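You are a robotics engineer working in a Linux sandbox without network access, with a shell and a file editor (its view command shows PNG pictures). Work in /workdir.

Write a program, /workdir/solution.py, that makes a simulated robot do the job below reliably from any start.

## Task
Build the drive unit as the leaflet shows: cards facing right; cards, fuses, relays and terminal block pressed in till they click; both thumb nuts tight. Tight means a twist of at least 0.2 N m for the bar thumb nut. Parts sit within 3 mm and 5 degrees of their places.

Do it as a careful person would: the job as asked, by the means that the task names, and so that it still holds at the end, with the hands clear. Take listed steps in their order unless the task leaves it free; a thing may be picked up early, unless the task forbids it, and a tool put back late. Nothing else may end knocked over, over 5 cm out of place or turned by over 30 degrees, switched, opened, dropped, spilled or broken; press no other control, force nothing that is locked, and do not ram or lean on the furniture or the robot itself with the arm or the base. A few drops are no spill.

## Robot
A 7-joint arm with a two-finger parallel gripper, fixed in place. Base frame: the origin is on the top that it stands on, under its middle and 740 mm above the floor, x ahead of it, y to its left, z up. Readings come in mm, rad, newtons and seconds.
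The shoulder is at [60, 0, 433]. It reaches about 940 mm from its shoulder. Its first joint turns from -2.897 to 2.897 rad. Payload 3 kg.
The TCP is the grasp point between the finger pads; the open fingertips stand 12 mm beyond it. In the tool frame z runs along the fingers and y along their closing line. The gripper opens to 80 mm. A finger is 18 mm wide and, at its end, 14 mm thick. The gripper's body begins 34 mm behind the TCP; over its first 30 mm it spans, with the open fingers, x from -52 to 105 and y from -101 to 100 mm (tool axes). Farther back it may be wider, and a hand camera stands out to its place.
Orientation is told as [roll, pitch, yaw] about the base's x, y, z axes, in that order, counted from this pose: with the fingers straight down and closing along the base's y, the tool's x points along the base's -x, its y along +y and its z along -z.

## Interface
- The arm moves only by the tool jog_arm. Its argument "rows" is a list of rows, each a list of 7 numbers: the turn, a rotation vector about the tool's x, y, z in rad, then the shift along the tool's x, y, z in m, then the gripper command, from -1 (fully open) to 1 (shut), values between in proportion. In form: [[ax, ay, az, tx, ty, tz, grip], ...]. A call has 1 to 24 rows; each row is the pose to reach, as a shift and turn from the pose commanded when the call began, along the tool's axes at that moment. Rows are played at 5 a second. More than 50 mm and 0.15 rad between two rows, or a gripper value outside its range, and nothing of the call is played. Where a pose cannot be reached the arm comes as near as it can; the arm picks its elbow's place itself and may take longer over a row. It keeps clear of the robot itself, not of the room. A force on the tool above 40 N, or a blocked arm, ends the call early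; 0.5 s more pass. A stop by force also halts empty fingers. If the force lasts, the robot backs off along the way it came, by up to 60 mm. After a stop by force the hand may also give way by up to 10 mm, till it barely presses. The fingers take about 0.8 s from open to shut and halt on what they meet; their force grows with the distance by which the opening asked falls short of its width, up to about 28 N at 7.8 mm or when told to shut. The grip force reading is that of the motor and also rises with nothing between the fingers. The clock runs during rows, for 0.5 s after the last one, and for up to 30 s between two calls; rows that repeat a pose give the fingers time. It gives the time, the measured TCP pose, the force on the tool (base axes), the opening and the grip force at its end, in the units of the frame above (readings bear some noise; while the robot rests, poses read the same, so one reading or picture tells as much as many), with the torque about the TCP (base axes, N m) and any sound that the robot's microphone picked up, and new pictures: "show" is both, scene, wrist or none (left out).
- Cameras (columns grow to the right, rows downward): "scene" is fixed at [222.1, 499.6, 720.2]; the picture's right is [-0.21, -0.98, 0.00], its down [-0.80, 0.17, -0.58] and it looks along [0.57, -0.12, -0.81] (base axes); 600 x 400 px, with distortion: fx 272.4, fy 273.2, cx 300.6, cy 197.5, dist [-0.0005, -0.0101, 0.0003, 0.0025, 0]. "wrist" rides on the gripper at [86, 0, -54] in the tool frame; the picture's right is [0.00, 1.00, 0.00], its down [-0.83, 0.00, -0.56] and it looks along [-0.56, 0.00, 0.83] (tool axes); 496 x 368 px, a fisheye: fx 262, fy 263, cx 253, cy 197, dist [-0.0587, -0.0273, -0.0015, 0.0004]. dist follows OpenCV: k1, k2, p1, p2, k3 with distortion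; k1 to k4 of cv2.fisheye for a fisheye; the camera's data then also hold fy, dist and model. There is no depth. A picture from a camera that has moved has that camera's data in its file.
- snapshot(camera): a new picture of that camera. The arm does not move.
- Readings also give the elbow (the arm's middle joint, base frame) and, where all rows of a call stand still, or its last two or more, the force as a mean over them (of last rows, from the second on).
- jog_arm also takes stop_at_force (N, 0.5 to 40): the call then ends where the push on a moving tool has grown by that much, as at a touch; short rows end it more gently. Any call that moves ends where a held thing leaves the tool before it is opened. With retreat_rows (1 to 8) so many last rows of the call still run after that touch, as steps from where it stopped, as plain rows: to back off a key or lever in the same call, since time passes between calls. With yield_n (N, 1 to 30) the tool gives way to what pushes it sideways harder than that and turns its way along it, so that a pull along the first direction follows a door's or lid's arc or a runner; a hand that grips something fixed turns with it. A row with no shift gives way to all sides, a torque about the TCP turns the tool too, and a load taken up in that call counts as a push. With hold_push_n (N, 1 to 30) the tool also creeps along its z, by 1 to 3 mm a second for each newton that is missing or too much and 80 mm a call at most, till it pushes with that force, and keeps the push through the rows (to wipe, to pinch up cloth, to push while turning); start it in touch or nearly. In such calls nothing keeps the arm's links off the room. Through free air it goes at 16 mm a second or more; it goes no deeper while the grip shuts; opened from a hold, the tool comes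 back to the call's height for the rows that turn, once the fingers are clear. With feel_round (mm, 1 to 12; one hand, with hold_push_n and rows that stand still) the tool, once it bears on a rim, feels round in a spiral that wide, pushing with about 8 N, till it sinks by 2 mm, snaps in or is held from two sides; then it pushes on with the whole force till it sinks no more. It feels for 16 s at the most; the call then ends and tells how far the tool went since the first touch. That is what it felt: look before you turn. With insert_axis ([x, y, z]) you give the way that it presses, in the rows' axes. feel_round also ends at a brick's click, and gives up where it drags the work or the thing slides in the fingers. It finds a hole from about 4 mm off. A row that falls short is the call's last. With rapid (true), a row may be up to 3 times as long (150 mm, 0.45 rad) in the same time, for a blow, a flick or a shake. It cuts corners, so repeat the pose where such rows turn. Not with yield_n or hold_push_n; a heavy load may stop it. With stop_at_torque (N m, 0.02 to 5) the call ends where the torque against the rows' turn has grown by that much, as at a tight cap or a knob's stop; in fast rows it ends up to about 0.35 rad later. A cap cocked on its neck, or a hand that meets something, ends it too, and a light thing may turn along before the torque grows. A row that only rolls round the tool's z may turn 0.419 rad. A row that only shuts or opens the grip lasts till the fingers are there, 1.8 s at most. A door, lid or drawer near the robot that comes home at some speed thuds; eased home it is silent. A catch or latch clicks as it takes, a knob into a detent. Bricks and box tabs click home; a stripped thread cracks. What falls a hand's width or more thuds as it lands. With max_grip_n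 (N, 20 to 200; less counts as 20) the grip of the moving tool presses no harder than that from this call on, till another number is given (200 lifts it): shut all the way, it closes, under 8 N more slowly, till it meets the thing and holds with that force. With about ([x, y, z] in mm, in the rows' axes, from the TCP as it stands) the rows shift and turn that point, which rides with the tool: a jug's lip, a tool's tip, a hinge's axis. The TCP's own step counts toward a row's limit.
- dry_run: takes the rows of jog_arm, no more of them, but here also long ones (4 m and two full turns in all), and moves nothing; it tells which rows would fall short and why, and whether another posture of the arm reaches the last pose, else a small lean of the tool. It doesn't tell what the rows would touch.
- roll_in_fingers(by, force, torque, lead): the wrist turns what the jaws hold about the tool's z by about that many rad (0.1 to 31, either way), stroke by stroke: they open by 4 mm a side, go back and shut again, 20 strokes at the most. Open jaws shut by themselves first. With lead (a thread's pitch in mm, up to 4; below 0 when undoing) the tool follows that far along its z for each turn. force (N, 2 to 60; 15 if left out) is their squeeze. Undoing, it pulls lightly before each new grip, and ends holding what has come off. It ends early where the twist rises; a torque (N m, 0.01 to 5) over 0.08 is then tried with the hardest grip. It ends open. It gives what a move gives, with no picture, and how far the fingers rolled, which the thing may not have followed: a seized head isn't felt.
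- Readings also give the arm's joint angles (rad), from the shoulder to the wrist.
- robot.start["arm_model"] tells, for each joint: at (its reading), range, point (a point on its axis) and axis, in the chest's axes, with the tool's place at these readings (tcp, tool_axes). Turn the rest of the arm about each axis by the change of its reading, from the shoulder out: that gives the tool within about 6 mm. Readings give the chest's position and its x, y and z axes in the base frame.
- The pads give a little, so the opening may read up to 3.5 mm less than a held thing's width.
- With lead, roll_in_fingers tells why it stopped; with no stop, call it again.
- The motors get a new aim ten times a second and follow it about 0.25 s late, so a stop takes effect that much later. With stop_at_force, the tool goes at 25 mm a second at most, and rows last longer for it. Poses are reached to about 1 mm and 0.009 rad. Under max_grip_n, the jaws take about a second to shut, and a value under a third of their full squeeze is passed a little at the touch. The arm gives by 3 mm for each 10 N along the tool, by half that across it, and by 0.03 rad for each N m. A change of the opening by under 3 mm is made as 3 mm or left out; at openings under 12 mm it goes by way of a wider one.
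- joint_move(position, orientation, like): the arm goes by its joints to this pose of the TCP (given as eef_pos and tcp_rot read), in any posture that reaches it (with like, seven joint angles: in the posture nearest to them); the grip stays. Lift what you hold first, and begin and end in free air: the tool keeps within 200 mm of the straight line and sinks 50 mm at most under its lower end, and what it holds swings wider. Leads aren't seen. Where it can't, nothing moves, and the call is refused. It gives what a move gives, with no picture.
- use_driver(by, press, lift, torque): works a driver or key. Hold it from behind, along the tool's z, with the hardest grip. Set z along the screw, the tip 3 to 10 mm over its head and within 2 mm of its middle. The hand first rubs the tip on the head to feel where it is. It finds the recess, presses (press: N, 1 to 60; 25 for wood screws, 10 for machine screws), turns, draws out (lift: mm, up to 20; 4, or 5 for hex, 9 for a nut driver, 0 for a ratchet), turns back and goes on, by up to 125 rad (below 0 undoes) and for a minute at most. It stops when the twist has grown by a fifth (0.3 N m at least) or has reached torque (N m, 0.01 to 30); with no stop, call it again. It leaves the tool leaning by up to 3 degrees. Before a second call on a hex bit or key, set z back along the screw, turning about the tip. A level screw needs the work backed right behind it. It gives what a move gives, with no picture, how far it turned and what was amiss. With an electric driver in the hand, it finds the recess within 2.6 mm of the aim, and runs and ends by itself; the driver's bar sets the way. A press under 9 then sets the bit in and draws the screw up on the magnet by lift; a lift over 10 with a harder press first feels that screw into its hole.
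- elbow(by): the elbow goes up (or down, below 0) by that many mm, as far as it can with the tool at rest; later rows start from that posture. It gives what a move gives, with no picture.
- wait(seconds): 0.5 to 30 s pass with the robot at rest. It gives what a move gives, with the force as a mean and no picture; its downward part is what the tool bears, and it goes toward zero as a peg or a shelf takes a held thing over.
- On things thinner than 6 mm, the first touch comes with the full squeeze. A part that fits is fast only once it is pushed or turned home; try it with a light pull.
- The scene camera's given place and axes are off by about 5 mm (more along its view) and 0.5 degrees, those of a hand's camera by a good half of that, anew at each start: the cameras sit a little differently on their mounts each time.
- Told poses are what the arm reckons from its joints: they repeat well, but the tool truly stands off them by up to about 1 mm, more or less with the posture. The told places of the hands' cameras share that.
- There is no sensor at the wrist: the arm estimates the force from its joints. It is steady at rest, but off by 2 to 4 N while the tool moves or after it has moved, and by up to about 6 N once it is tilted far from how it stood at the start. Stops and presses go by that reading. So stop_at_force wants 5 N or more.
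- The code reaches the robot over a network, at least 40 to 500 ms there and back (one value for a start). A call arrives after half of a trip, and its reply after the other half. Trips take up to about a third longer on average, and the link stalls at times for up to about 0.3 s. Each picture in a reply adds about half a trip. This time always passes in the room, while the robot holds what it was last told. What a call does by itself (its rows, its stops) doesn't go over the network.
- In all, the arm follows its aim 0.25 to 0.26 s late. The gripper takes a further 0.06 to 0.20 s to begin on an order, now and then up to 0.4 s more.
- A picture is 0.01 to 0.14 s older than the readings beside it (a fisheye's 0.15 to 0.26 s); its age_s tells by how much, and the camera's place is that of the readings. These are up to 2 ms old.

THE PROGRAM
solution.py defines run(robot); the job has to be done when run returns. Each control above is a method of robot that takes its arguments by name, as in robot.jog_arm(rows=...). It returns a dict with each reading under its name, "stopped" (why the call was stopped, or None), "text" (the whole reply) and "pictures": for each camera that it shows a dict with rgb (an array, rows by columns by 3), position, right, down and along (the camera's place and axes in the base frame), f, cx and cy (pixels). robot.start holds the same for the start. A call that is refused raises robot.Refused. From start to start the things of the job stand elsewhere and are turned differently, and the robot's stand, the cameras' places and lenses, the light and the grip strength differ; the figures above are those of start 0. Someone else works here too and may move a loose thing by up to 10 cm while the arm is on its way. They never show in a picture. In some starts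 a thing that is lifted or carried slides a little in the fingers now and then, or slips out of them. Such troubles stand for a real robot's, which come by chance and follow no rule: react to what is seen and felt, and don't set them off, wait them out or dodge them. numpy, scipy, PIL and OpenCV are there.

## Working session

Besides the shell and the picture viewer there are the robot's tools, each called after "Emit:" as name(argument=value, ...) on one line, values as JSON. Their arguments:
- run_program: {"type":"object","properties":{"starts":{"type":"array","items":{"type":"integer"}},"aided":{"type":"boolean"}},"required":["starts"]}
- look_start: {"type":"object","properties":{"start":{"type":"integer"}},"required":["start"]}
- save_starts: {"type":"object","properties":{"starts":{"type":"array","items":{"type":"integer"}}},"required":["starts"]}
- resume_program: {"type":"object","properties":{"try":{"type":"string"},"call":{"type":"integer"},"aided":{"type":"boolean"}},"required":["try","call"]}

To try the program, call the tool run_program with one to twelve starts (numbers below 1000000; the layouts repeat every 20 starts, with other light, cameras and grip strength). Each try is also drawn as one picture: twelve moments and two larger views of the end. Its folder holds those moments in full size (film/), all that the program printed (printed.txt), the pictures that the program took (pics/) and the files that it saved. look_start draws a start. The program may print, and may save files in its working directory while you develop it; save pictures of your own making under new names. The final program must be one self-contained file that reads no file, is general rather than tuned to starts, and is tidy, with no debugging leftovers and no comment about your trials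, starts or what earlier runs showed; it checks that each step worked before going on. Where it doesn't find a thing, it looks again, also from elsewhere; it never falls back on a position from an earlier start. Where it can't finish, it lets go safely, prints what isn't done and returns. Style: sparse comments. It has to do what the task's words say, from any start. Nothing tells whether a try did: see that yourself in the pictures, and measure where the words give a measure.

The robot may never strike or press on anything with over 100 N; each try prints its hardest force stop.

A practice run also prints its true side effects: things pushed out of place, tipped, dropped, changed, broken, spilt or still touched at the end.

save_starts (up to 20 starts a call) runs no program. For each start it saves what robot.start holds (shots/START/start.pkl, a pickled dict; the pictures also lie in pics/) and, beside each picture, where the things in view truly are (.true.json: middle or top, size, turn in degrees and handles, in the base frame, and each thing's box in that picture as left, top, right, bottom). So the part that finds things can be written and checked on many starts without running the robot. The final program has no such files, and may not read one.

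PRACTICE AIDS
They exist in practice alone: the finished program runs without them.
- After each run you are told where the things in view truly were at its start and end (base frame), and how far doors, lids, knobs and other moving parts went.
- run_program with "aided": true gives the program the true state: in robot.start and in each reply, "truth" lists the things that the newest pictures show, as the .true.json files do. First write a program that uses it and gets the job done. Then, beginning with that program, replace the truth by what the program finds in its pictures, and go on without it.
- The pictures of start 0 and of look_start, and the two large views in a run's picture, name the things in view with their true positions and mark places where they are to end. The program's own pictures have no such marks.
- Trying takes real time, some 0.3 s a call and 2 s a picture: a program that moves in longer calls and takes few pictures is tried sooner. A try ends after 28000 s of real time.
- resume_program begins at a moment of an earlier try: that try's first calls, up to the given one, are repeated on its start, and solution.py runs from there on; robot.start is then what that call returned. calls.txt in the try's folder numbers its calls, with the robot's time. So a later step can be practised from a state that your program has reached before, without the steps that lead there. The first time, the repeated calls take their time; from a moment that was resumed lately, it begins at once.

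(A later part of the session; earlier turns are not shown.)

View /workdir/pics/a.png

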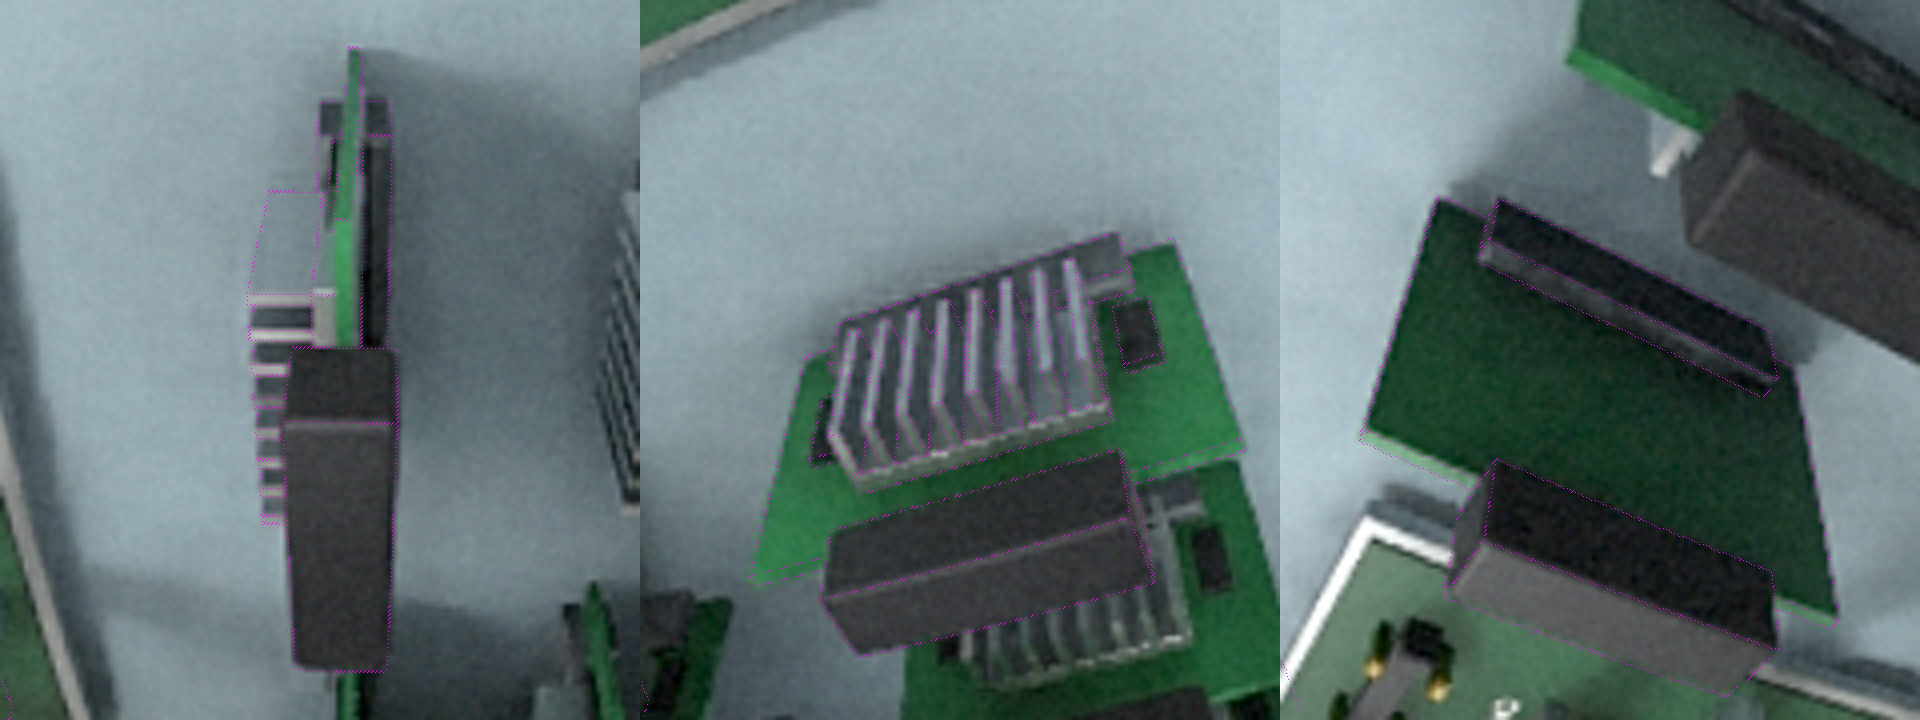

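```bash
cd /workdir; ls; ls dev runs; cat dev/base.py; cat dev/core.py
```

```text
dev
pics
runs
shots
solution.py
start0
dev:
ba.py
base.py
cf.py
ch2.py
ch3.py
ch5.pkl
ch5_0.pkl
ch5_1.pkl
chfit.py
core.py
e1.py
e2.py
e3.py
e4.py
e5.py
eng.py
hv.py
mfit.py
o0.txt
o1.txt
p2.pkl
pf.py
vis.py
x5.npy

runs:
002_start7
003_start11
004_start11
005_start5
006_start16
007_start2
import numpy as np, cv2, pickle
from scipy.spatial.transform import Rotation as Rot
R0 = np.diag([-1., 1., -1.])
def rz(a):
    return Rot.from_euler('z', a).as_matrix()
def pose_of(r):
    return np.array(r['eef_pos'], float), Rot.from_euler('xyz', r['tcp_rot']).as_matrix() @ R0
class Arm:
    def __init__(s, robot):
        s.robot = robot; s.r = robot.start; s.p, s.R = pose_of(s.r); s.g = -1.; s.log=[]
    def rows_to(s, p, R, step=45., turn=.14):
        d = s.R.T @ (p - s.p); w = Rot.from_matrix(s.R.T @ R).as_rotvec()
        n = max(1, int(np.ceil(max(np.linalg.norm(d) / step, np.linalg.norm(w) / turn))))
        return [[*(w * k / n), *(d * k / n / 1000), s.g] for k in range(1, n + 1)]
    def go(s, p, R=None, step=45., **kw):
        p = np.array(p, float); R = s.R if R is None else R
        while True:
            rows = s.rows_to(p, R, step)
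            last = len(rows) <= 24
            rows = rows[:24]
            s.r = s.robot.jog_arm(rows=[[float(x) for x in r] for r in rows], **(kw if last else {}))
            if s.r['stopped']:
                print('STOP', s.r['stopped']); s.p, s.R = pose_of(s.r); return s.r
            s.p = s.p + s.R @ np.array(rows[-1][3:6]) * 1000
            s.R = s.R @ Rot.from_rotvec(rows[-1][:3]).as_matrix()
            if last: return s.r
    def snap(s, name, cam='wrist'):
        s.robot.wait(seconds=.5)
        r = s.robot.snapshot(camera=cam)
        pickle.dump(dict(pic=r['pictures'][cam], r={k:v for k,v in s.r.items() if k!='pictures'}), open(f'{name}.pkl', 'wb'))
        return r
CAM = np.array([86., 0, -54])
import functools

import cv2
import numpy as np
from scipy import sparse
from scipy.sparse.linalg import splu
from scipy.spatial.transform import Rotation


# ---------------------------------------------------------------- geometry (mm, rad)

def frame(p=(0, 0, 0), turn=(0, 0, 0)):
    T = np.eye(4)
    T[:3, :3] = Rotation.from_rotvec(turn).as_matrix()
    T[:3, 3] = p
    return T


def at(x=0, y=0, z=0, yaw=0):
    return frame((x, y, z), (0, 0, yaw))


def moved(twist):
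    return frame(twist[:3], twist[3:])


def twist_of(T):
    return np.r_[T[:3, 3], Rotation.from_matrix(T[:3, :3]).as_rotvec()]


def apply(T, P):
    return np.asarray(P) @ T[:3, :3].T + T[:3, 3]


inv = np.linalg.inv


class Solid:
    """A box, or a cylinder along `axis`, with holes through it."""

    def __init__(self, x, y, z, axis=None, holes=(), paint=None):
        self.lo, self.hi = np.array([x, y, z], np.float32).T
        self.axis, self.holes, self.paint = axis, holes, paint
        ticks = [np.linspace(a, b, 2 + int((b - a) / 25)) for a, b in zip(self.lo, self.hi)]
        self.hull = np.stack(np.meshgrid(*ticks), -1).reshape(-1, 3)

    def crossing(self, eye, ray):
        """Distances at which rays enter and leave, and the faces there."""
        spans = []
        for k in range(3) if self.axis is None else [self.axis]:
            a, b = (self.lo[k] - eye[k]) / ray[k], (self.hi[k] - eye[k]) / ray[k]
            spans.append((np.minimum(a, b), np.maximum(a, b)))
        if self.axis is not None:
            i, j = (k for k in range(3) if k != self.axis)
            off, radius = eye - (self.lo + self.hi) / 2, (self.hi[i] - self.lo[i]) / 2
            a, b = ray[i] ** 2 + ray[j] ** 2, off[i] * ray[i] + off[j] * ray[j]
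            root = b * b - a * (off[i] ** 2 + off[j] ** 2 - radius ** 2)
            root = np.sign(root) * np.sqrt(abs(root))
            spans.append(((-b - root) / a, (root - b) / a))
        enter = functools.reduce(np.maximum, (s[0] for s in spans))
        leave = functools.reduce(np.minimum, (s[1] for s in spans))
        face_in = sum((s[0] == enter) * np.int16(k) for k, s in enumerate(spans) if k)
        face_out = sum((s[1] == leave) * np.int16(k) for k, s in enumerate(spans) if k)
        return enter, leave, face_in, face_out

    def hit(self, eye, ray):
        enter, leave, face, _ = self.crossing(eye, ray)
        for hole in self.holes:
            start, end, _, wall = hole.crossing(eye, ray)
            inside = (start <= enter + .01) & (enter < end)
            enter, face = np.where(inside, end + .01, enter), np.where(inside, wall + 3, face)
        return np.where((enter < leave) & (enter > 0), enter, np.inf), face


def span(middle, size):
    return middle - size / 2, middle + size / 2


def block(x, y, sx, sy, z, **more):
    return Solid(span(x, sx), span(y, sy), z, **more)


def disc(x, y, diameter, z, **more):
    return block(x, y, diameter, diameter, z, axis=2, **more)


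def pocket(x, y, sx, sy, wall, z, **more):
    return block(x, y, sx + 2 * wall, sy + 2 * wall, z, holes=[block(x, y, sx, sy, z)], **more)


# ---------------------------------------------------------------- cameras

class Lens:
    def __init__(self, picture):
        self.f = np.array([picture['f'], picture.get('fy', picture['f'])])
        self.c = np.array([picture['cx'], picture['cy']])
        self.k = np.r_[picture.get('dist', ()), np.zeros(5)]
        self.fisheye = picture.get('model') == 'fisheye'
        self.shape = picture['rgb'].shape[:2]

    def bend(self, angle):
        s, k = angle * angle, self.k
        return 1 + s * (k[0] + s * (k[1] + s * (k[2] + s * k[3])))

    def project(self, P):
        xy, z, k = P[..., :2], P[..., 2:], self.k
        r = np.linalg.norm(xy, axis=-1, keepdims=True) + 1e-9
        if self.fisheye:
            angle = np.arctan2(r, z)
            flat = xy / r * angle * self.bend(np.minimum(angle, 1.3))
        else:
            xy = xy / np.maximum(z, r / 2.5)
            s = (xy * xy).sum(-1, keepdims=True)
            flat = xy * (1 + s * (k[0] + s * (k[1] + s * k[4])) + 2 * xy @ k[[3, 2], None]) + s * k[[3, 2]]
        return flat * self.f + self.c

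    def rays(self, uv):
        flat = (uv - self.c) / self.f
        r = np.linalg.norm(flat, axis=-1, keepdims=True) + 1e-9
        angle = r
        for _ in range(12):
            angle = r / self.bend(np.minimum(angle, 1.3))
        return np.concatenate([flat / r * np.sin(angle), np.cos(angle)], -1)

    @functools.lru_cache(None)
    def grid(self, scale):
        """Four rays for each pixel of the picture shrunk by `scale`, on a turned grid."""
        v, u = np.mgrid[:self.shape[0] // scale * 2, :self.shape[1] // scale * 2]
        uv = np.stack([u + v % 2 / 2 - .25, v - u % 2 / 2 + .25], -1)
        rays = self.rays((uv + .5) * scale / 2 - .5)
        return np.ascontiguousarray(np.moveaxis(rays, -1, 0), np.float32)


def render(lens, bodies, scale, window):
    """Range and face number along each ray; bodies are (solids, pose in the camera's frame)."""
    rays = lens.grid(scale)[:, window[1] * 2:window[3] * 2, window[0] * 2:window[2] * 2]
    depth = np.full(rays.shape[1:], 1e4, np.float32)
    label = np.zeros(rays.shape[1:], np.int32)
    number = 0
    for solids, pose in bodies:
        eye, back = inv(pose)[:3, 3].astype(np.float32), pose[:3, :3].T.astype(np.float32)
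        for solid in solids:
            number += 1
            uv = (lens.project(apply(pose, solid.hull)) / scale - window[:2]) * 2
            u0, v0 = np.maximum(uv.min(0) - 6, 0).astype(int)
            u1, v1 = np.minimum(uv.max(0) + 8, depth.shape[::-1]).astype(int)
            if u1 <= u0 or v1 <= v0:
                continue
            part = np.s_[v0:v1, u0:u1]
            with np.errstate(all='ignore'):
                far, face = solid.hit(eye, np.tensordot(back, rays[:, v0:v1, u0:u1], 1))
            nearer = far < depth[part]
            np.copyto(depth[part], far, where=nearer)
            np.copyto(label[part], face + 8 * number, where=nearer)
    return depth, label, rays


def compare(lens, rgb, bodies, motion, scale=1, window=None, blur=1.):
    """Normal equations of a step that makes the bodies' faces explain the picture better.

    Each face takes whatever smooth colour fits best, so only the outlines count.
    motion(points, solid numbers) tells how points move with each unknown.
    """
    height, width = (n // scale for n in lens.shape)
    window = np.clip((0, 0, *lens.shape[::-1]) if window is None else window, 0, lens.shape[::-1] * 2)
    window = (window // scale).astype(int)
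    image = cv2.GaussianBlur(rgb.astype(np.float32), (0, 0), .55 * scale)
    image = cv2.resize(image[:height * scale, :width * scale], (width, height), interpolation=cv2.INTER_AREA)
    image = image[window[1]:window[3], window[0]:window[2]]
    depth, label, rays = render(lens, bodies, scale, window)
    shape = image.shape[:2]

    paints = [None] + [solid.paint for solids, _ in bodies for solid in solids]
    masked = np.array([paint == 'mask' for paint in paints])[label // 8]
    masked |= rays[2] < np.cos(1.02)
    masked = cv2.dilate(masked.astype(np.uint8), np.ones((9, 9), np.uint8), borderValue=1) > 0

    edges = []
    for axis in (0, 1):
        v, u = np.nonzero(np.diff(label, axis=1 - axis))
        first, second = (v, u), (v + axis, u + 1 - axis)
        gap = depth[first] - depth[second]
        front = np.where(abs(gap) < 1.5 * scale, label[first] > label[second], gap < 0)
        v, u = np.where(front, first, second)
        edges.append(np.c_[(first[1] + second[1]) / 4 - .25, (first[0] + second[0]) / 4 - .25,
                           np.full(len(v), axis), label[first], label[second], label[v, u] // 8 - 1,
                           (rays[:, v, u] * depth[v, u]).T][~masked[v, u]])
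    edges = np.vstack(edges)
    flow = motion(edges[:, 6:], edges[:, 5].astype(int))
    live = flow.any((1, 2))
    edges, flow = edges[live], flow[live]
    unknowns = flow.shape[2]
    if len(edges) < 12:
        return np.zeros((unknowns, unknowns)), np.zeros(unknowns)
    points, along = edges[:, 6:], edges[:, 2].astype(int)
    here = lens.project(points)
    slope = np.stack([(lens.project(points + e * .01) - here)[np.arange(len(here)), along] for e in np.eye(3)], 1)
    flow = np.einsum('ni,nik->nk', slope / .01 / scale, flow)

    near = np.zeros(shape, np.uint8)
    near[np.rint(edges[:, 1]).astype(int), np.rint(edges[:, 0]).astype(int)] = 1
    near = cv2.dilate(near, cv2.getStructuringElement(cv2.MORPH_ELLIPSE, (7, 7)))
    v, u = np.nonzero(near & ~masked[::2, ::2])
    count = len(v)
    row = np.full(shape, -1)
    row[v, u] = np.arange(count)

    taps = np.arange(-4, 6)
    bell = np.exp(-.5 * ((taps - .5) / 2 / blur) ** 2)
    bell = np.outer(bell, bell).ravel() / bell.sum() ** 2
    faces, dense = np.unique(label, return_inverse=True)
    dense = np.pad(dense.reshape(label.shape), 5, 'edge').astype(np.int32)
    offsets = (taps[:, None] * dense.shape[1] + taps).ravel()
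    seen = dense.ravel()[((2 * v + 5) * dense.shape[1] + 2 * u + 5)[:, None] + offsets]
    cover = sparse.csr_matrix((np.tile(bell, count), seen.ravel(), np.arange(count + 1) * len(bell)))
    cover = (cover @ sparse.identity(cover.shape[1], format='csr')).tocoo()

    def basis(face, u, v):
        """Columns and weights of a face's colour: a constant plus a coarse bilinear field."""
        u, v = np.maximum(u, 0) / 14, np.maximum(v, 0) / 14
        keys, weights = [face * 4096 + 4095], [np.ones(len(face))]
        for i, j in ((0, 0), (0, 1), (1, 0), (1, 1)):
            keys.append(face * 4096 + (u.astype(int) + i) * 64 + v.astype(int) + j)
            weights.append(abs(1 - i - u % 1) * abs(1 - j - v % 1))
        return np.array(keys), np.array(weights)

    keys, weights = basis(cover.col.astype(int), u[cover.row], v[cover.row])
    columns, column = np.unique(keys, return_inverse=True)
    A = sparse.csr_matrix(((weights * cover.data).ravel(), (np.tile(cover.row, 5), column.ravel())))
    ridge = sparse.diags(np.where(columns % 4096 == 4095, .01, .3))
    colours = image[v, u].astype(float)
    colours -= colours.mean(0)
    trust = np.ones(count)
    for _ in range(2):
        At = A.T.multiply(trust).tocsr()
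        solver = splu((At @ A + ridge).tocsc(), 'MMD_AT_PLUS_A', 0, options={'SymmetricMode': True})
        paint = solver.solve(At @ colours)
        misfit = colours - A @ paint
        local = np.zeros(shape, np.float32)
        local[v, u] = (misfit ** 2).mean(1)
        local = (cv2.blur(local, (5, 5)) / (cv2.blur((row >= 0).astype(np.float32), (5, 5)) + 1e-6))[v, u]
        usual = np.median(local) + 4
        used, trust = trust, 2 * usual / (usual + local)

    def colour_of(side):
        keys, weights = basis(np.searchsorted(faces, side), edges[:, 0], edges[:, 1])
        found = np.minimum(np.searchsorted(columns, keys), len(columns) - 1)
        return np.einsum('kn,knc->nc', weights * (columns[found] == keys), paint[found])

    contrast = np.clip(colour_of(edges[:, 3]) - colour_of(edges[:, 4]), -255, 255)
    du, dv = (a.ravel() for a in np.mgrid[-2:3, -2:3])
    pu, pv = np.rint(edges[:, :1]).astype(int) + du, np.rint(edges[:, 1:2]).astype(int) + dv
    rows = np.pad(row, 3, constant_values=-1)[pv + 3, pu + 3]
    weight = np.exp(-((pu - edges[:, :1]) ** 2 + (pv - edges[:, 1:2]) ** 2) / 2 / blur ** 2) / (4 * np.pi * blur ** 2)
    spread = sparse.csc_matrix(((weight * (rows >= 0)).ravel(), np.maximum(rows, 0).ravel(),
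                                np.arange(len(edges) + 1) * 25), (count, len(edges)))
    H, g = 0, 0
    for channel in range(3):
        J = spread @ (flow * contrast[:, channel, None])
        J -= A @ solver.solve(At @ J)
        H = H + J.T @ (J * used[:, None])
        g = g + J.T @ (misfit[:, channel] * used)
    compare.last = (u + window[0], v + window[1], misfit, usual, edges[:, :2] + window[:2])
    return H / usual / 60, g / usual / 60


def rigid(pose, points):
    """How points (camera frame) of a body move with the twist of the body in its own frame."""
    R = pose[:3, :3]
    arm = points - pose[:3, 3]
    return np.concatenate([np.broadcast_to(R, (len(points), 3, 3)),
                           np.stack([np.cross(R[:, k], arm) for k in range(3)], 2)], 2)
```

```bash
cd /workdir; cat dev/vis.py; cat dev/mfit.py; cat dev/ch2.py; cat dev/pf.py; cat dev/cf.py
```

```text
import numpy as np, cv2, pickle, glob, json
def project(pic, P):
    P = np.asarray(P, float)
    d = P - np.asarray(pic['position'])
    x, y, z = d @ np.asarray(pic['right']), d @ np.asarray(pic['down']), d @ np.asarray(pic['along'])
    k = pic['dist']
    if pic['model'] == 'fisheye':
        r = np.hypot(x, y) + 1e-9; t = np.arctan2(r, z); t2 = t * t
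        s = t * (1 + t2 * (k[0] + t2 * (k[1] + t2 * (k[2] + t2 * k[3])))) / r
        u, v = x * s, y * s
        bad = t > 1.25
    else:
        bad = z < 1e-3; z = np.maximum(z, 1e-3)
        a, b = x / z, y / z; r2 = a * a + b * b
        s = 1 + r2 * (k[0] + r2 * (k[1] + r2 * k[4]))
        u = a * s + 2 * k[2] * a * b + k[3] * (r2 + 2 * a * a); v = b * s + k[2] * (r2 + 2 * b * b) + 2 * k[3] * a * b
        bad |= r2 > 3
    out = np.stack([pic['f'] * u + pic['cx'], pic['fy'] * v + pic['cy']], -1)
    out[bad] = -1000
    return out
def sample(pic, P, interp=cv2.INTER_CUBIC):
    uv = project(pic, P).astype(np.float32)
    return cv2.remap(pic['rgb'], uv[..., 0], uv[..., 1], interp)
def plane(o, ex, ey, xs, ys):
    X, Y = np.meshgrid(xs, ys)
    return np.asarray(o, float) + X[..., None] * np.asarray(ex) + Y[..., None] * np.asarray(ey)
def pinhole(pic, f=600, w=1200, h=900, up=False):
    s = -1 if up else 1
    return sample(pic, plane(np.array(pic['position']) + f * np.array(pic['along']), s*np.array(pic['right']), s*np.array(pic['down']), np.arange(w) - w / 2, np.arange(h) - h / 2))
def save(name, rgb): cv2.imwrite(f'/workdir/pics/{name}.png', np.ascontiguousarray(rgb[..., ::-1]))
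def load(f): return pickle.load(open(f, 'rb'))
def loadpng(f):
    p = json.load(open(f[:-4] + '.json')); p['rgb'] = cv2.imread(f)[..., ::-1].copy()
    for k in ('position','right','down','along','dist'): p[k]=np.array(p[k],float)
    return p
def grid(im, xs, ys, step=10, lab=20):
    im=im.copy(); ov=im.copy()
    for x in np.arange(np.ceil(min(xs)/step)*step,max(xs),step):
        c=int(round((x-xs[0])/(xs[1]-xs[0]))); cv2.line(ov,(c,0),(c,im.shape[0]),(255,255,0),1)
    for y in np.arange(np.ceil(min(ys)/step)*step,max(ys),step):
        c=int(round((y-ys[0])/(ys[1]-ys[0]))); cv2.line(ov,(0,c),(im.shape[1],c),(255,255,0),1)
    im=cv2.addWeighted(im,.8,ov,.2,0)
    for x in np.arange(np.ceil(min(xs)/lab)*lab,max(xs),lab):
        c=int(round((x-xs[0])/(xs[1]-xs[0]))); cv2.putText(im,f'{x:.0f}',(c-10,12),0,.4,(255,255,255),1)
    for y in np.arange(np.ceil(min(ys)/lab)*lab,max(ys),lab):
        c=int(round((y-ys[0])/(ys[1]-ys[0]))); cv2.putText(im,f'{y:.0f}',(0,c+4),0,.4,(255,255,255),1)
    return im
def gam(im,g=.6): return (255*(im/255.)**g).astype(np.uint8)
from core import *
from vis import load, save, gam
import pickle, time
def campose(pic):
    T=np.eye(4); A=np.stack([pic['right'],pic['down'],pic['along']],1); u,_,vt=np.linalg.svd(A); T[:3,:3]=u@vt; T[:3,3]=pic['position']; return T
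R0=np.diag([-1.,1,-1])
def toolpose(r):
    T=np.eye(4); T[:3,:3]=Rotation.from_euler('xyz',r['tcp_rot']).as_matrix()@R0; T[:3,3]=r['eef_pos']; return T
def hand(w):
    h=w/2
    return [Solid((-11,11),sorted((s*(h-3),s*(h+16))),(-12,14),paint='mask') for s in (-1,1)]+[Solid((-13,13),sorted((s*(h+1),s*(h+29))),(-40,-8),paint='mask') for s in (-1,1)]+[Solid((-30,24),(-104,104),(-60,-33),paint='mask')]
def adj(T):
    R,p=T[:3,:3],T[:3,3]; px=np.cross(np.eye(3),p); A=np.zeros((6,6)); A[:3,:3]=R; A[3:,3:]=R; A[:3,3:]=px@R; return A
def dims_motion(model,Q,free,pose):
    m0=model(Q); ms=[model(dict(Q,**{f:Q[f]+.1})) for f in free]
    def f(points,idx):
        P=apply(inv(pose),points); out=np.zeros((len(P),3,len(free)))
        for i in np.unique(idx):
            if i>=len(m0): continue
            k=np.where(idx==i)[0]; s=m0[i]; cands=[s]+list(s.holes)
            def dist(c):
                mid=(c.lo+c.hi)/2; h=(c.hi-c.lo)/2; d=P[k]-mid
                if c.axis is None: return abs((abs(d)-h)[:,:2].max(1))
                ax=[a for a in range(3) if a!=c.axis]; return abs(np.linalg.norm(d[:,ax],axis=1)-h[ax[0]])
            which=np.argmin([dist(c) for c in cands],0)
            for j,c in enumerate(cands):
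                kk=k[which==j]; fr=(P[kk]-c.lo)/(c.hi-c.lo)
                for a,m in enumerate(ms):
                    c2=([m[i]]+list(m[i].holes))[j]; dl,dh=(c2.lo-c.lo)/.1,(c2.hi-c.hi)/.1
                    if abs(dl).max()>1e-3 or abs(dh).max()>1e-3: out[kk,:,a]=(dl+fr*(dh-dl))@pose[:3,:3].T
        return out
    return m0,f
U=np.array([1,1,1,1e3,1e3,1e3]); np.set_printoptions(suppress=True,linewidth=200)
def lens_with(pic,L):
    l=Lens(pic); l.f=l.f*(1+L[0])*[1,1+L[4]]; l.c=l.c+L[1:3]; l.k=l.k+[L[3],0,0,0,0,0,0,0,0]; Lens.grid.cache_clear(); return l
def lens_motion(pic,L,P):
    def mk(L):
        l=Lens(pic); l.f=l.f*(1+L[0])*[1,1+L[4]]; l.c=l.c+L[1:3]; l.k=l.k+[L[3],0,0,0,0,0,0,0,0]; return l
    l=mk(L); u=l.project(P); A=np.stack([(l.project(P+e*.01)-u)/.01 for e in np.eye(3)],2)
    D=np.stack([(mk(L+e*1e-4).project(P)-u)/1e-4 for e in np.eye(5)],2)
    return A.transpose(0,2,1)@np.linalg.solve(A@A.transpose(0,2,1),D)
class Fit:
    def __init__(s,files,K,model,Q):
        s.d=[load(f) for f in files]; s.lens=Lens(s.d[0]['pic']); s.K=K; s.model=model; s.Q=Q; s.X=np.zeros(6); s.W=np.zeros((len(files),6)); s.extra=[]; s.L=np.zeros(5); s.pl=np.array([1e-5]*5)
    def cam(s,j): return campose(s.d[j]['pic'])@moved(s.X)@moved(s.W[j])
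    def bodies(s,j,m):
        c=s.cam(j); d=s.d[j]
        return [(m+s.extra,inv(c)@s.K),(hand(d['r']['grip_width']),inv(campose(d['pic'])@moved(s.X))@toolpose(d['r']))]
    def step(s,free,scale,pv=(.5,.0015),views=None,fixcam=False,gain=1.,pq=1.):
        nq=len(free); nv=len(s.d); N=nq+12+6*nv+5; s.lens=lens_with(s.d[0]['pic'],s.L); H=np.zeros((N,N)); g=np.zeros(N); us=[]
        for j in views or range(nv):
            pose=inv(s.cam(j))@s.K; m,f=dims_motion(s.model,s.Q,free,pose)
            def motion(P,idx):
                return np.concatenate([f(P,idx) if nq else np.zeros((len(P),3,0)),rigid(pose,P),lens_motion(s.d[0]['pic'],s.L,P)],2)*(idx<len(m))[:,None,None]*(idx>=getattr(s,'skip',0))[:,None,None]
            h,b=compare(s.lens,s.d[j]['pic']['rgb'],s.bodies(j,m),motion,scale); us.append(compare.last[3])
            M=np.zeros((nq+11,N)); M[:nq,:nq]=np.eye(nq); M[-5:,-5:]=np.eye(5)
            if not fixcam:
                M[nq:nq+6,nq:nq+6]=np.eye(6); C=-adj(inv(pose)); M[nq:nq+6,nq+6:nq+12]=C; M[nq:nq+6,nq+12+6*j:nq+18+6*j]=C
            H+=M.T@h@M; g+=M.T@b
        pr=np.r_[np.full(nq,pq),[5,5,5,.01,.01,.02],[4]*3,[.008]*3,np.tile([pv[0]]*3+[pv[1]]*3,nv),s.pl]; cur=np.r_[np.zeros(nq+6),s.X,s.W.ravel(),s.L]*(not fixcam)
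        H+=np.diag(pr**-2.); g-=cur/pr**2; d=np.linalg.solve(H,g)*gain; s.sd=np.sqrt(np.diag(inv(H)))
        s.Q=dict(s.Q,**{f:s.Q[f]+np.clip(d[a],-1,1) for a,f in enumerate(free)}); s.K=s.K@moved(d[nq:nq+6]); s.X=s.X+d[nq+6:nq+12]; s.W=s.W+d[nq+12:-5].reshape(-1,6); s.L=s.L+d[-5:]
        print(scale,'usual',np.mean(us).round(1),'dq',abs(d[:nq]).max().round(2) if nq else 0,(twist_of(s.K)*U).round(1),(s.X*U).round(1),s.L.round(4),flush=True)
    def show(s,j,z=4,box=(0,0,496,368),plain=False):
        return show(s.lens,s.d[j]['pic']['rgb'],s.bodies(j,s.model(s.Q)),z,box,plain)
def show(lens,rgb,bodies,z=4,box=(0,0,496,368),plain=False):
    box=np.array(box); dep,lab,_=render(lens,bodies,1,box)
    im=cv2.resize(gam(rgb[box[1]:box[3],box[0]:box[2]],.7),None,fx=z,fy=z,interpolation=cv2.INTER_CUBIC)
    if plain: return im
    for ax in (0,1):
        v,u=np.nonzero(np.diff(lab,axis=1-ax)); k=(u+v)%2==0; u,v=u[k],v[k]
        im[np.clip(((v+.5+.5*ax)*z/2).astype(int),0,im.shape[0]-1),np.clip(((u+.5+.5*(1-ax))*z/2).astype(int),0,im.shape[1]-1)]=(255,0,255)
    return im
from mfit import *
Q=dict(plb=12,plx=296,ply=156,pitch=140,plz=14,pcx=145,pcy=75,pcz=16,
 wx0=-122,wx1=43,wy0=-22,wy1=62,wt=3,wz=62,gx0=-120,gx1=41,gy0=-11.5,gy1=50.5,gz=62,gb=5,sx=-109,gw=2,
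 cw=8,cy0=-6,cy1=45,cz=23,ci=2.4,
 p0x=-137,p1x=59,py=19.5,pd=12,pz=93,sd=5.5,sz=111,
 r0x=12,r1x=57,ry=-55,rsx=23.5,rsy=29.5,rw=2.5,rz=23,
 tx=113,ty=-55,tsx=37.5,tsy=15.5,tw=2.5,tz=25,
 kx=95,ky=42,kdi=31.5,kdo=40,kz=31,
 fx=134,fy=32,fsx=16.5,fsy=51.5,fw=3,fz=34,
 u0x=-107,u1x=-47,uy=-56,ul=40,uw=8,uz=21,ue=3,uez=27,kl=15,kw=6,ki=5,ko=8,kt=29)
def model(q):
    g=type('o',(),q); z0=g.pcz
    s=[block(0,-11.5,700,300,(0,8)),block(0,0,g.plx,g.ply,(g.plb,g.plz)),block(0,0,2*g.pcx,2*g.pcy,(g.plz,z0))]
    s+=[Solid((g.wx0,g.wx1),y,(z0,g.wz)) for y in ((g.wy0,g.wy0+g.wt),(g.wy1-g.wt,g.wy1))]
    xs=[g.sx+g.pitch/5*k for k in range(6)]
    e=[g.gx0]+[x+d for x in xs for d in (-g.gw/2,g.gw/2)]+[g.gx1]
    s+=[Solid(e[2*k:2*k+2],y,(z0,g.gz)) for k in range(7) for y in ((g.gy0-g.gb,g.gy0),(g.gy1,g.gy1+g.gb))]
    s+=[Solid(sorted((x+d*g.ci/2,x+d*g.cw/2)),(g.cy0,g.cy1),(z0,g.cz)) for x in xs for d in (-1,1)]
    for x in (g.p0x,g.p1x): s+=[disc(x,g.py,g.pd,(z0,g.pz)),disc(x,g.py,g.sd,(g.pz,g.sz))]
    s+=[pocket(x,g.ry,g.rsx,g.rsy,g.rw,(z0,g.rz)) for x in (g.r0x,g.r1x)]
    s+=[pocket(g.tx,g.ty,g.tsx,g.tsy,g.tw,(z0,g.tz)),pocket(g.fx,g.fy,g.fsx,g.fsy,g.fw,(z0,g.fz))]
    s+=[disc(g.kx,g.ky,g.kdo,(z0,g.kz),holes=[disc(g.kx,g.ky,g.kdi,(z0,g.kz))])]
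    for x in (g.u0x,g.u1x):
        s+=[block(x,g.uy,g.ul,g.uw,(z0,g.uz))]+[block(x+d*(g.ul+g.ue)/2,g.uy,g.ue,g.uw,(z0,g.uez)) for d in (-1,1)]
        s+=[Solid(span(x+d*g.kl,g.kw),sorted((g.uy+e*g.ki,g.uy+e*g.ko)),(z0,g.kt)) for d in (-1,1) for e in (-1,1)]
    return s
if __name__=='__main__':
    F=Fit([f'../runs/005_start5/v{k:02d}.pkl' for k in (0,2,3,5,6,7,8,9,10,11,13,14,15,16)],at(505,-185.5,0),model,Q); F.skip=1
    F.X=np.array([-.3,-.2,-4,0,-.003,.001])
    for sc in (4,4,4,2,2,2): t=time.time(); F.step([],sc); print(time.time()-t)
    for sc in (2,2,2,2,1,1,1,1,1): t=time.time(); F.step(list(Q),sc); print(time.time()-t)
    print({k:round(float(v),2) for k,v in F.Q.items()}); print((F.W*[1,1,1,1e3,1e3,1e3]).round(1))
    pickle.dump((F.K,F.Q,F.X,F.W),open('ch5.pkl','wb'))
    save('a',np.vstack([F.show(k,4,(20,90,480,300)) for k in (5,10)]))
from mfit import *
import ch2
CQ=pickle.load(open('ch5_0.pkl','rb'))[1]
CH=ch2.model(CQ)
Q=dict(bx=0,by=-12,bsx=700,bsy=300,bz=8,
 ax=0,ay=-124,al=213,aw=22,az0=16,az1=24,ah=95.5,ad=7,sx=55,sw=8,sl=30,sz=20,
 f0x=200,f1x=265,fy=-107,fz=21,fd=10,fb=9.6,fl=38,fc=10,ul=40,uw=8,uz=16,kl=15,kw=6,ki=5.3,ko=8.4,kt=19,
 r0x=195,r1x=255,ry=-47,rsx=22,rsy=28,rb=12,rbx=21,rby=27,rz=44,
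 tx=215,ty=18,tsx=36,tsy=14,tz=32,tp=8,td=5,
 cx=205,cy=88,cd=30,cz=55,ctd=23,ctz=56,
 nx=280,ny=88,nsx=15,nsy=50,nz=58,
 mx=315,m0y=-47,m1y=18,md=26,mz=24,mn=14,mnd=14,mh=6)
def model(q):
    g=type('o',(),q); z=g.bz
    s=[Solid((-1e3,-999),(-1e3,-999),(0,1)),block(g.bx,g.by,g.bsx,g.bsy,(0,z))]+CH[1:]
    s+=[block(g.ax+d*g.sx,g.ay,g.sw,g.sl,(z,g.sz)) for d in (-1,1)]
    s+=[block(g.ax,g.ay,g.al,g.aw,(g.az0,g.az1),holes=[disc(g.ax+d*g.ah,g.ay,g.ad,(g.az0,g.az1)) for d in (-1,1)])]
    for x in (g.f0x,g.f1x):
        s+=[block(x,g.fy,g.ul,g.uw,(z,g.uz))]
        s+=[Solid(span(x+d*g.kl,g.kw),sorted((g.fy+e*g.ki,g.fy+e*g.ko)),(z,g.kt)) for d in (-1,1) for e in (-1,1)]
        s+=[Solid(span(x,g.fl-2*g.fc),span(g.fy,g.fb),span(g.fz,g.fb),axis=0)]+[Solid(span(x+d*(g.fl-g.fc)/2,g.fc),span(g.fy,g.fd),span(g.fz,g.fd),axis=0) for d in (-1,1)]
    for x in (g.r0x,g.r1x): s+=[block(x,g.ry,g.rsx,g.rsy,(z,g.rb)),block(x,g.ry,g.rbx,g.rby,(g.rb,g.rz))]
    s+=[block(g.tx,g.ty,g.tsx,g.tsy,(z,g.tz))]+[disc(g.tx+g.tp*k,g.ty,g.td,(g.tz,g.tz+.1)) for k in (-1.5,-.5,.5,1.5)]
    s+=[disc(g.cx,g.cy,g.cd,(z,g.cz)),disc(g.cx,g.cy,g.ctd,(g.cz,g.ctz)),block(g.nx,g.ny,g.nsx,g.nsy,(z,g.nz))]
    for y in (g.m0y,g.m1y): s+=[disc(g.mx,y,g.mnd,(z,g.mn)),disc(g.mx,y,g.md,(g.mn,g.mz),holes=[disc(g.mx,y,g.mh,(g.mn,g.mz))])]
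    return s
if __name__=='__main__':
    F=Fit([f'../runs/007_start2/v{k:02d}.pkl' for k in range(19)],at(452.6,261.7,0,np.pi/4),model,Q)
    for sc in (4,4,4,2,2,2): F.step([],sc)
    for sc in (2,2,2,1,1,1,1,1): F.step(list(Q),sc)
    print({k:round(float(v),2) for k,v in F.Q.items()}); print((F.W*U).round(1))
    pickle.dump((F.K,F.Q,F.X,F.W),open('p2.pkl','wb'))
    save('a',np.hstack([F.show(k,4,(130,10,380,260)) for k in (4,11)]))
from mfit import *
Q=dict(t=1.6,w=70,h=60,hx0=-4.5,hx1=5.5,hw=40,hz0=60,hz1=72,sx=13,sb=3,sw=36,sz0=20,sz1=48,ft=1.6,ri=1.1,ro=4,rl=50,rz=10,cy=24,cw=6,cz0=26,cz1=40,cx=2.5)
def model(q):
    g=type('o',(),q)
    s=[Solid((-1e3,-999),(-1e3,-999),(0,1)),block(0,0,g.t,g.w,(0,g.h)),Solid((g.hx0,g.hx1),span(0,g.hw),(g.hz0,g.hz1))]
    s+=[Solid((g.t/2,g.sb),span(0,g.sw),(g.sz0,g.sz1))]+[Solid((g.sb,g.sx),span((g.sw-g.ft)*(k/7-.5),g.ft),(g.sz0,g.sz1)) for k in range(8)]
    s+=[Solid(sorted((d*g.ri,d*g.ro)),span(0,g.rl),(0,g.rz)) for d in (-1,1)]
    s+=[Solid((g.t/2,g.cx),span(d*g.cy,g.cw),(g.cz0,g.cz1)) for d in (-1,1)]
    return s
if __name__=='__main__':
    K,_,X,W=pickle.load(open('p2.pkl','rb')); ks=(12,13,14,15,16)
    F=Fit([f'../runs/007_start2/v{k:02d}.pkl' for k in ks],K@frame((-211.5,-57,8),(0,.045,0)),model,Q); F.X=X; F.W=W[list(ks)]
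    for sc in (2,2,2,2): F.step([],sc,pv=(.3,.001))
    for sc in (2,2,2,2,2,2,1,1,1,1,1,1,1): F.step([k for k in Q if k not in('w',)],sc,pv=(.3,.001),pq=2)
    print({k:round(float(v),2) for k,v in F.Q.items()}); print((twist_of(inv(K)@F.K)*U).round(1))
    save('a',np.hstack([F.show(k,4,(170,110,330,290)) for k in (0,2,4)]))
```

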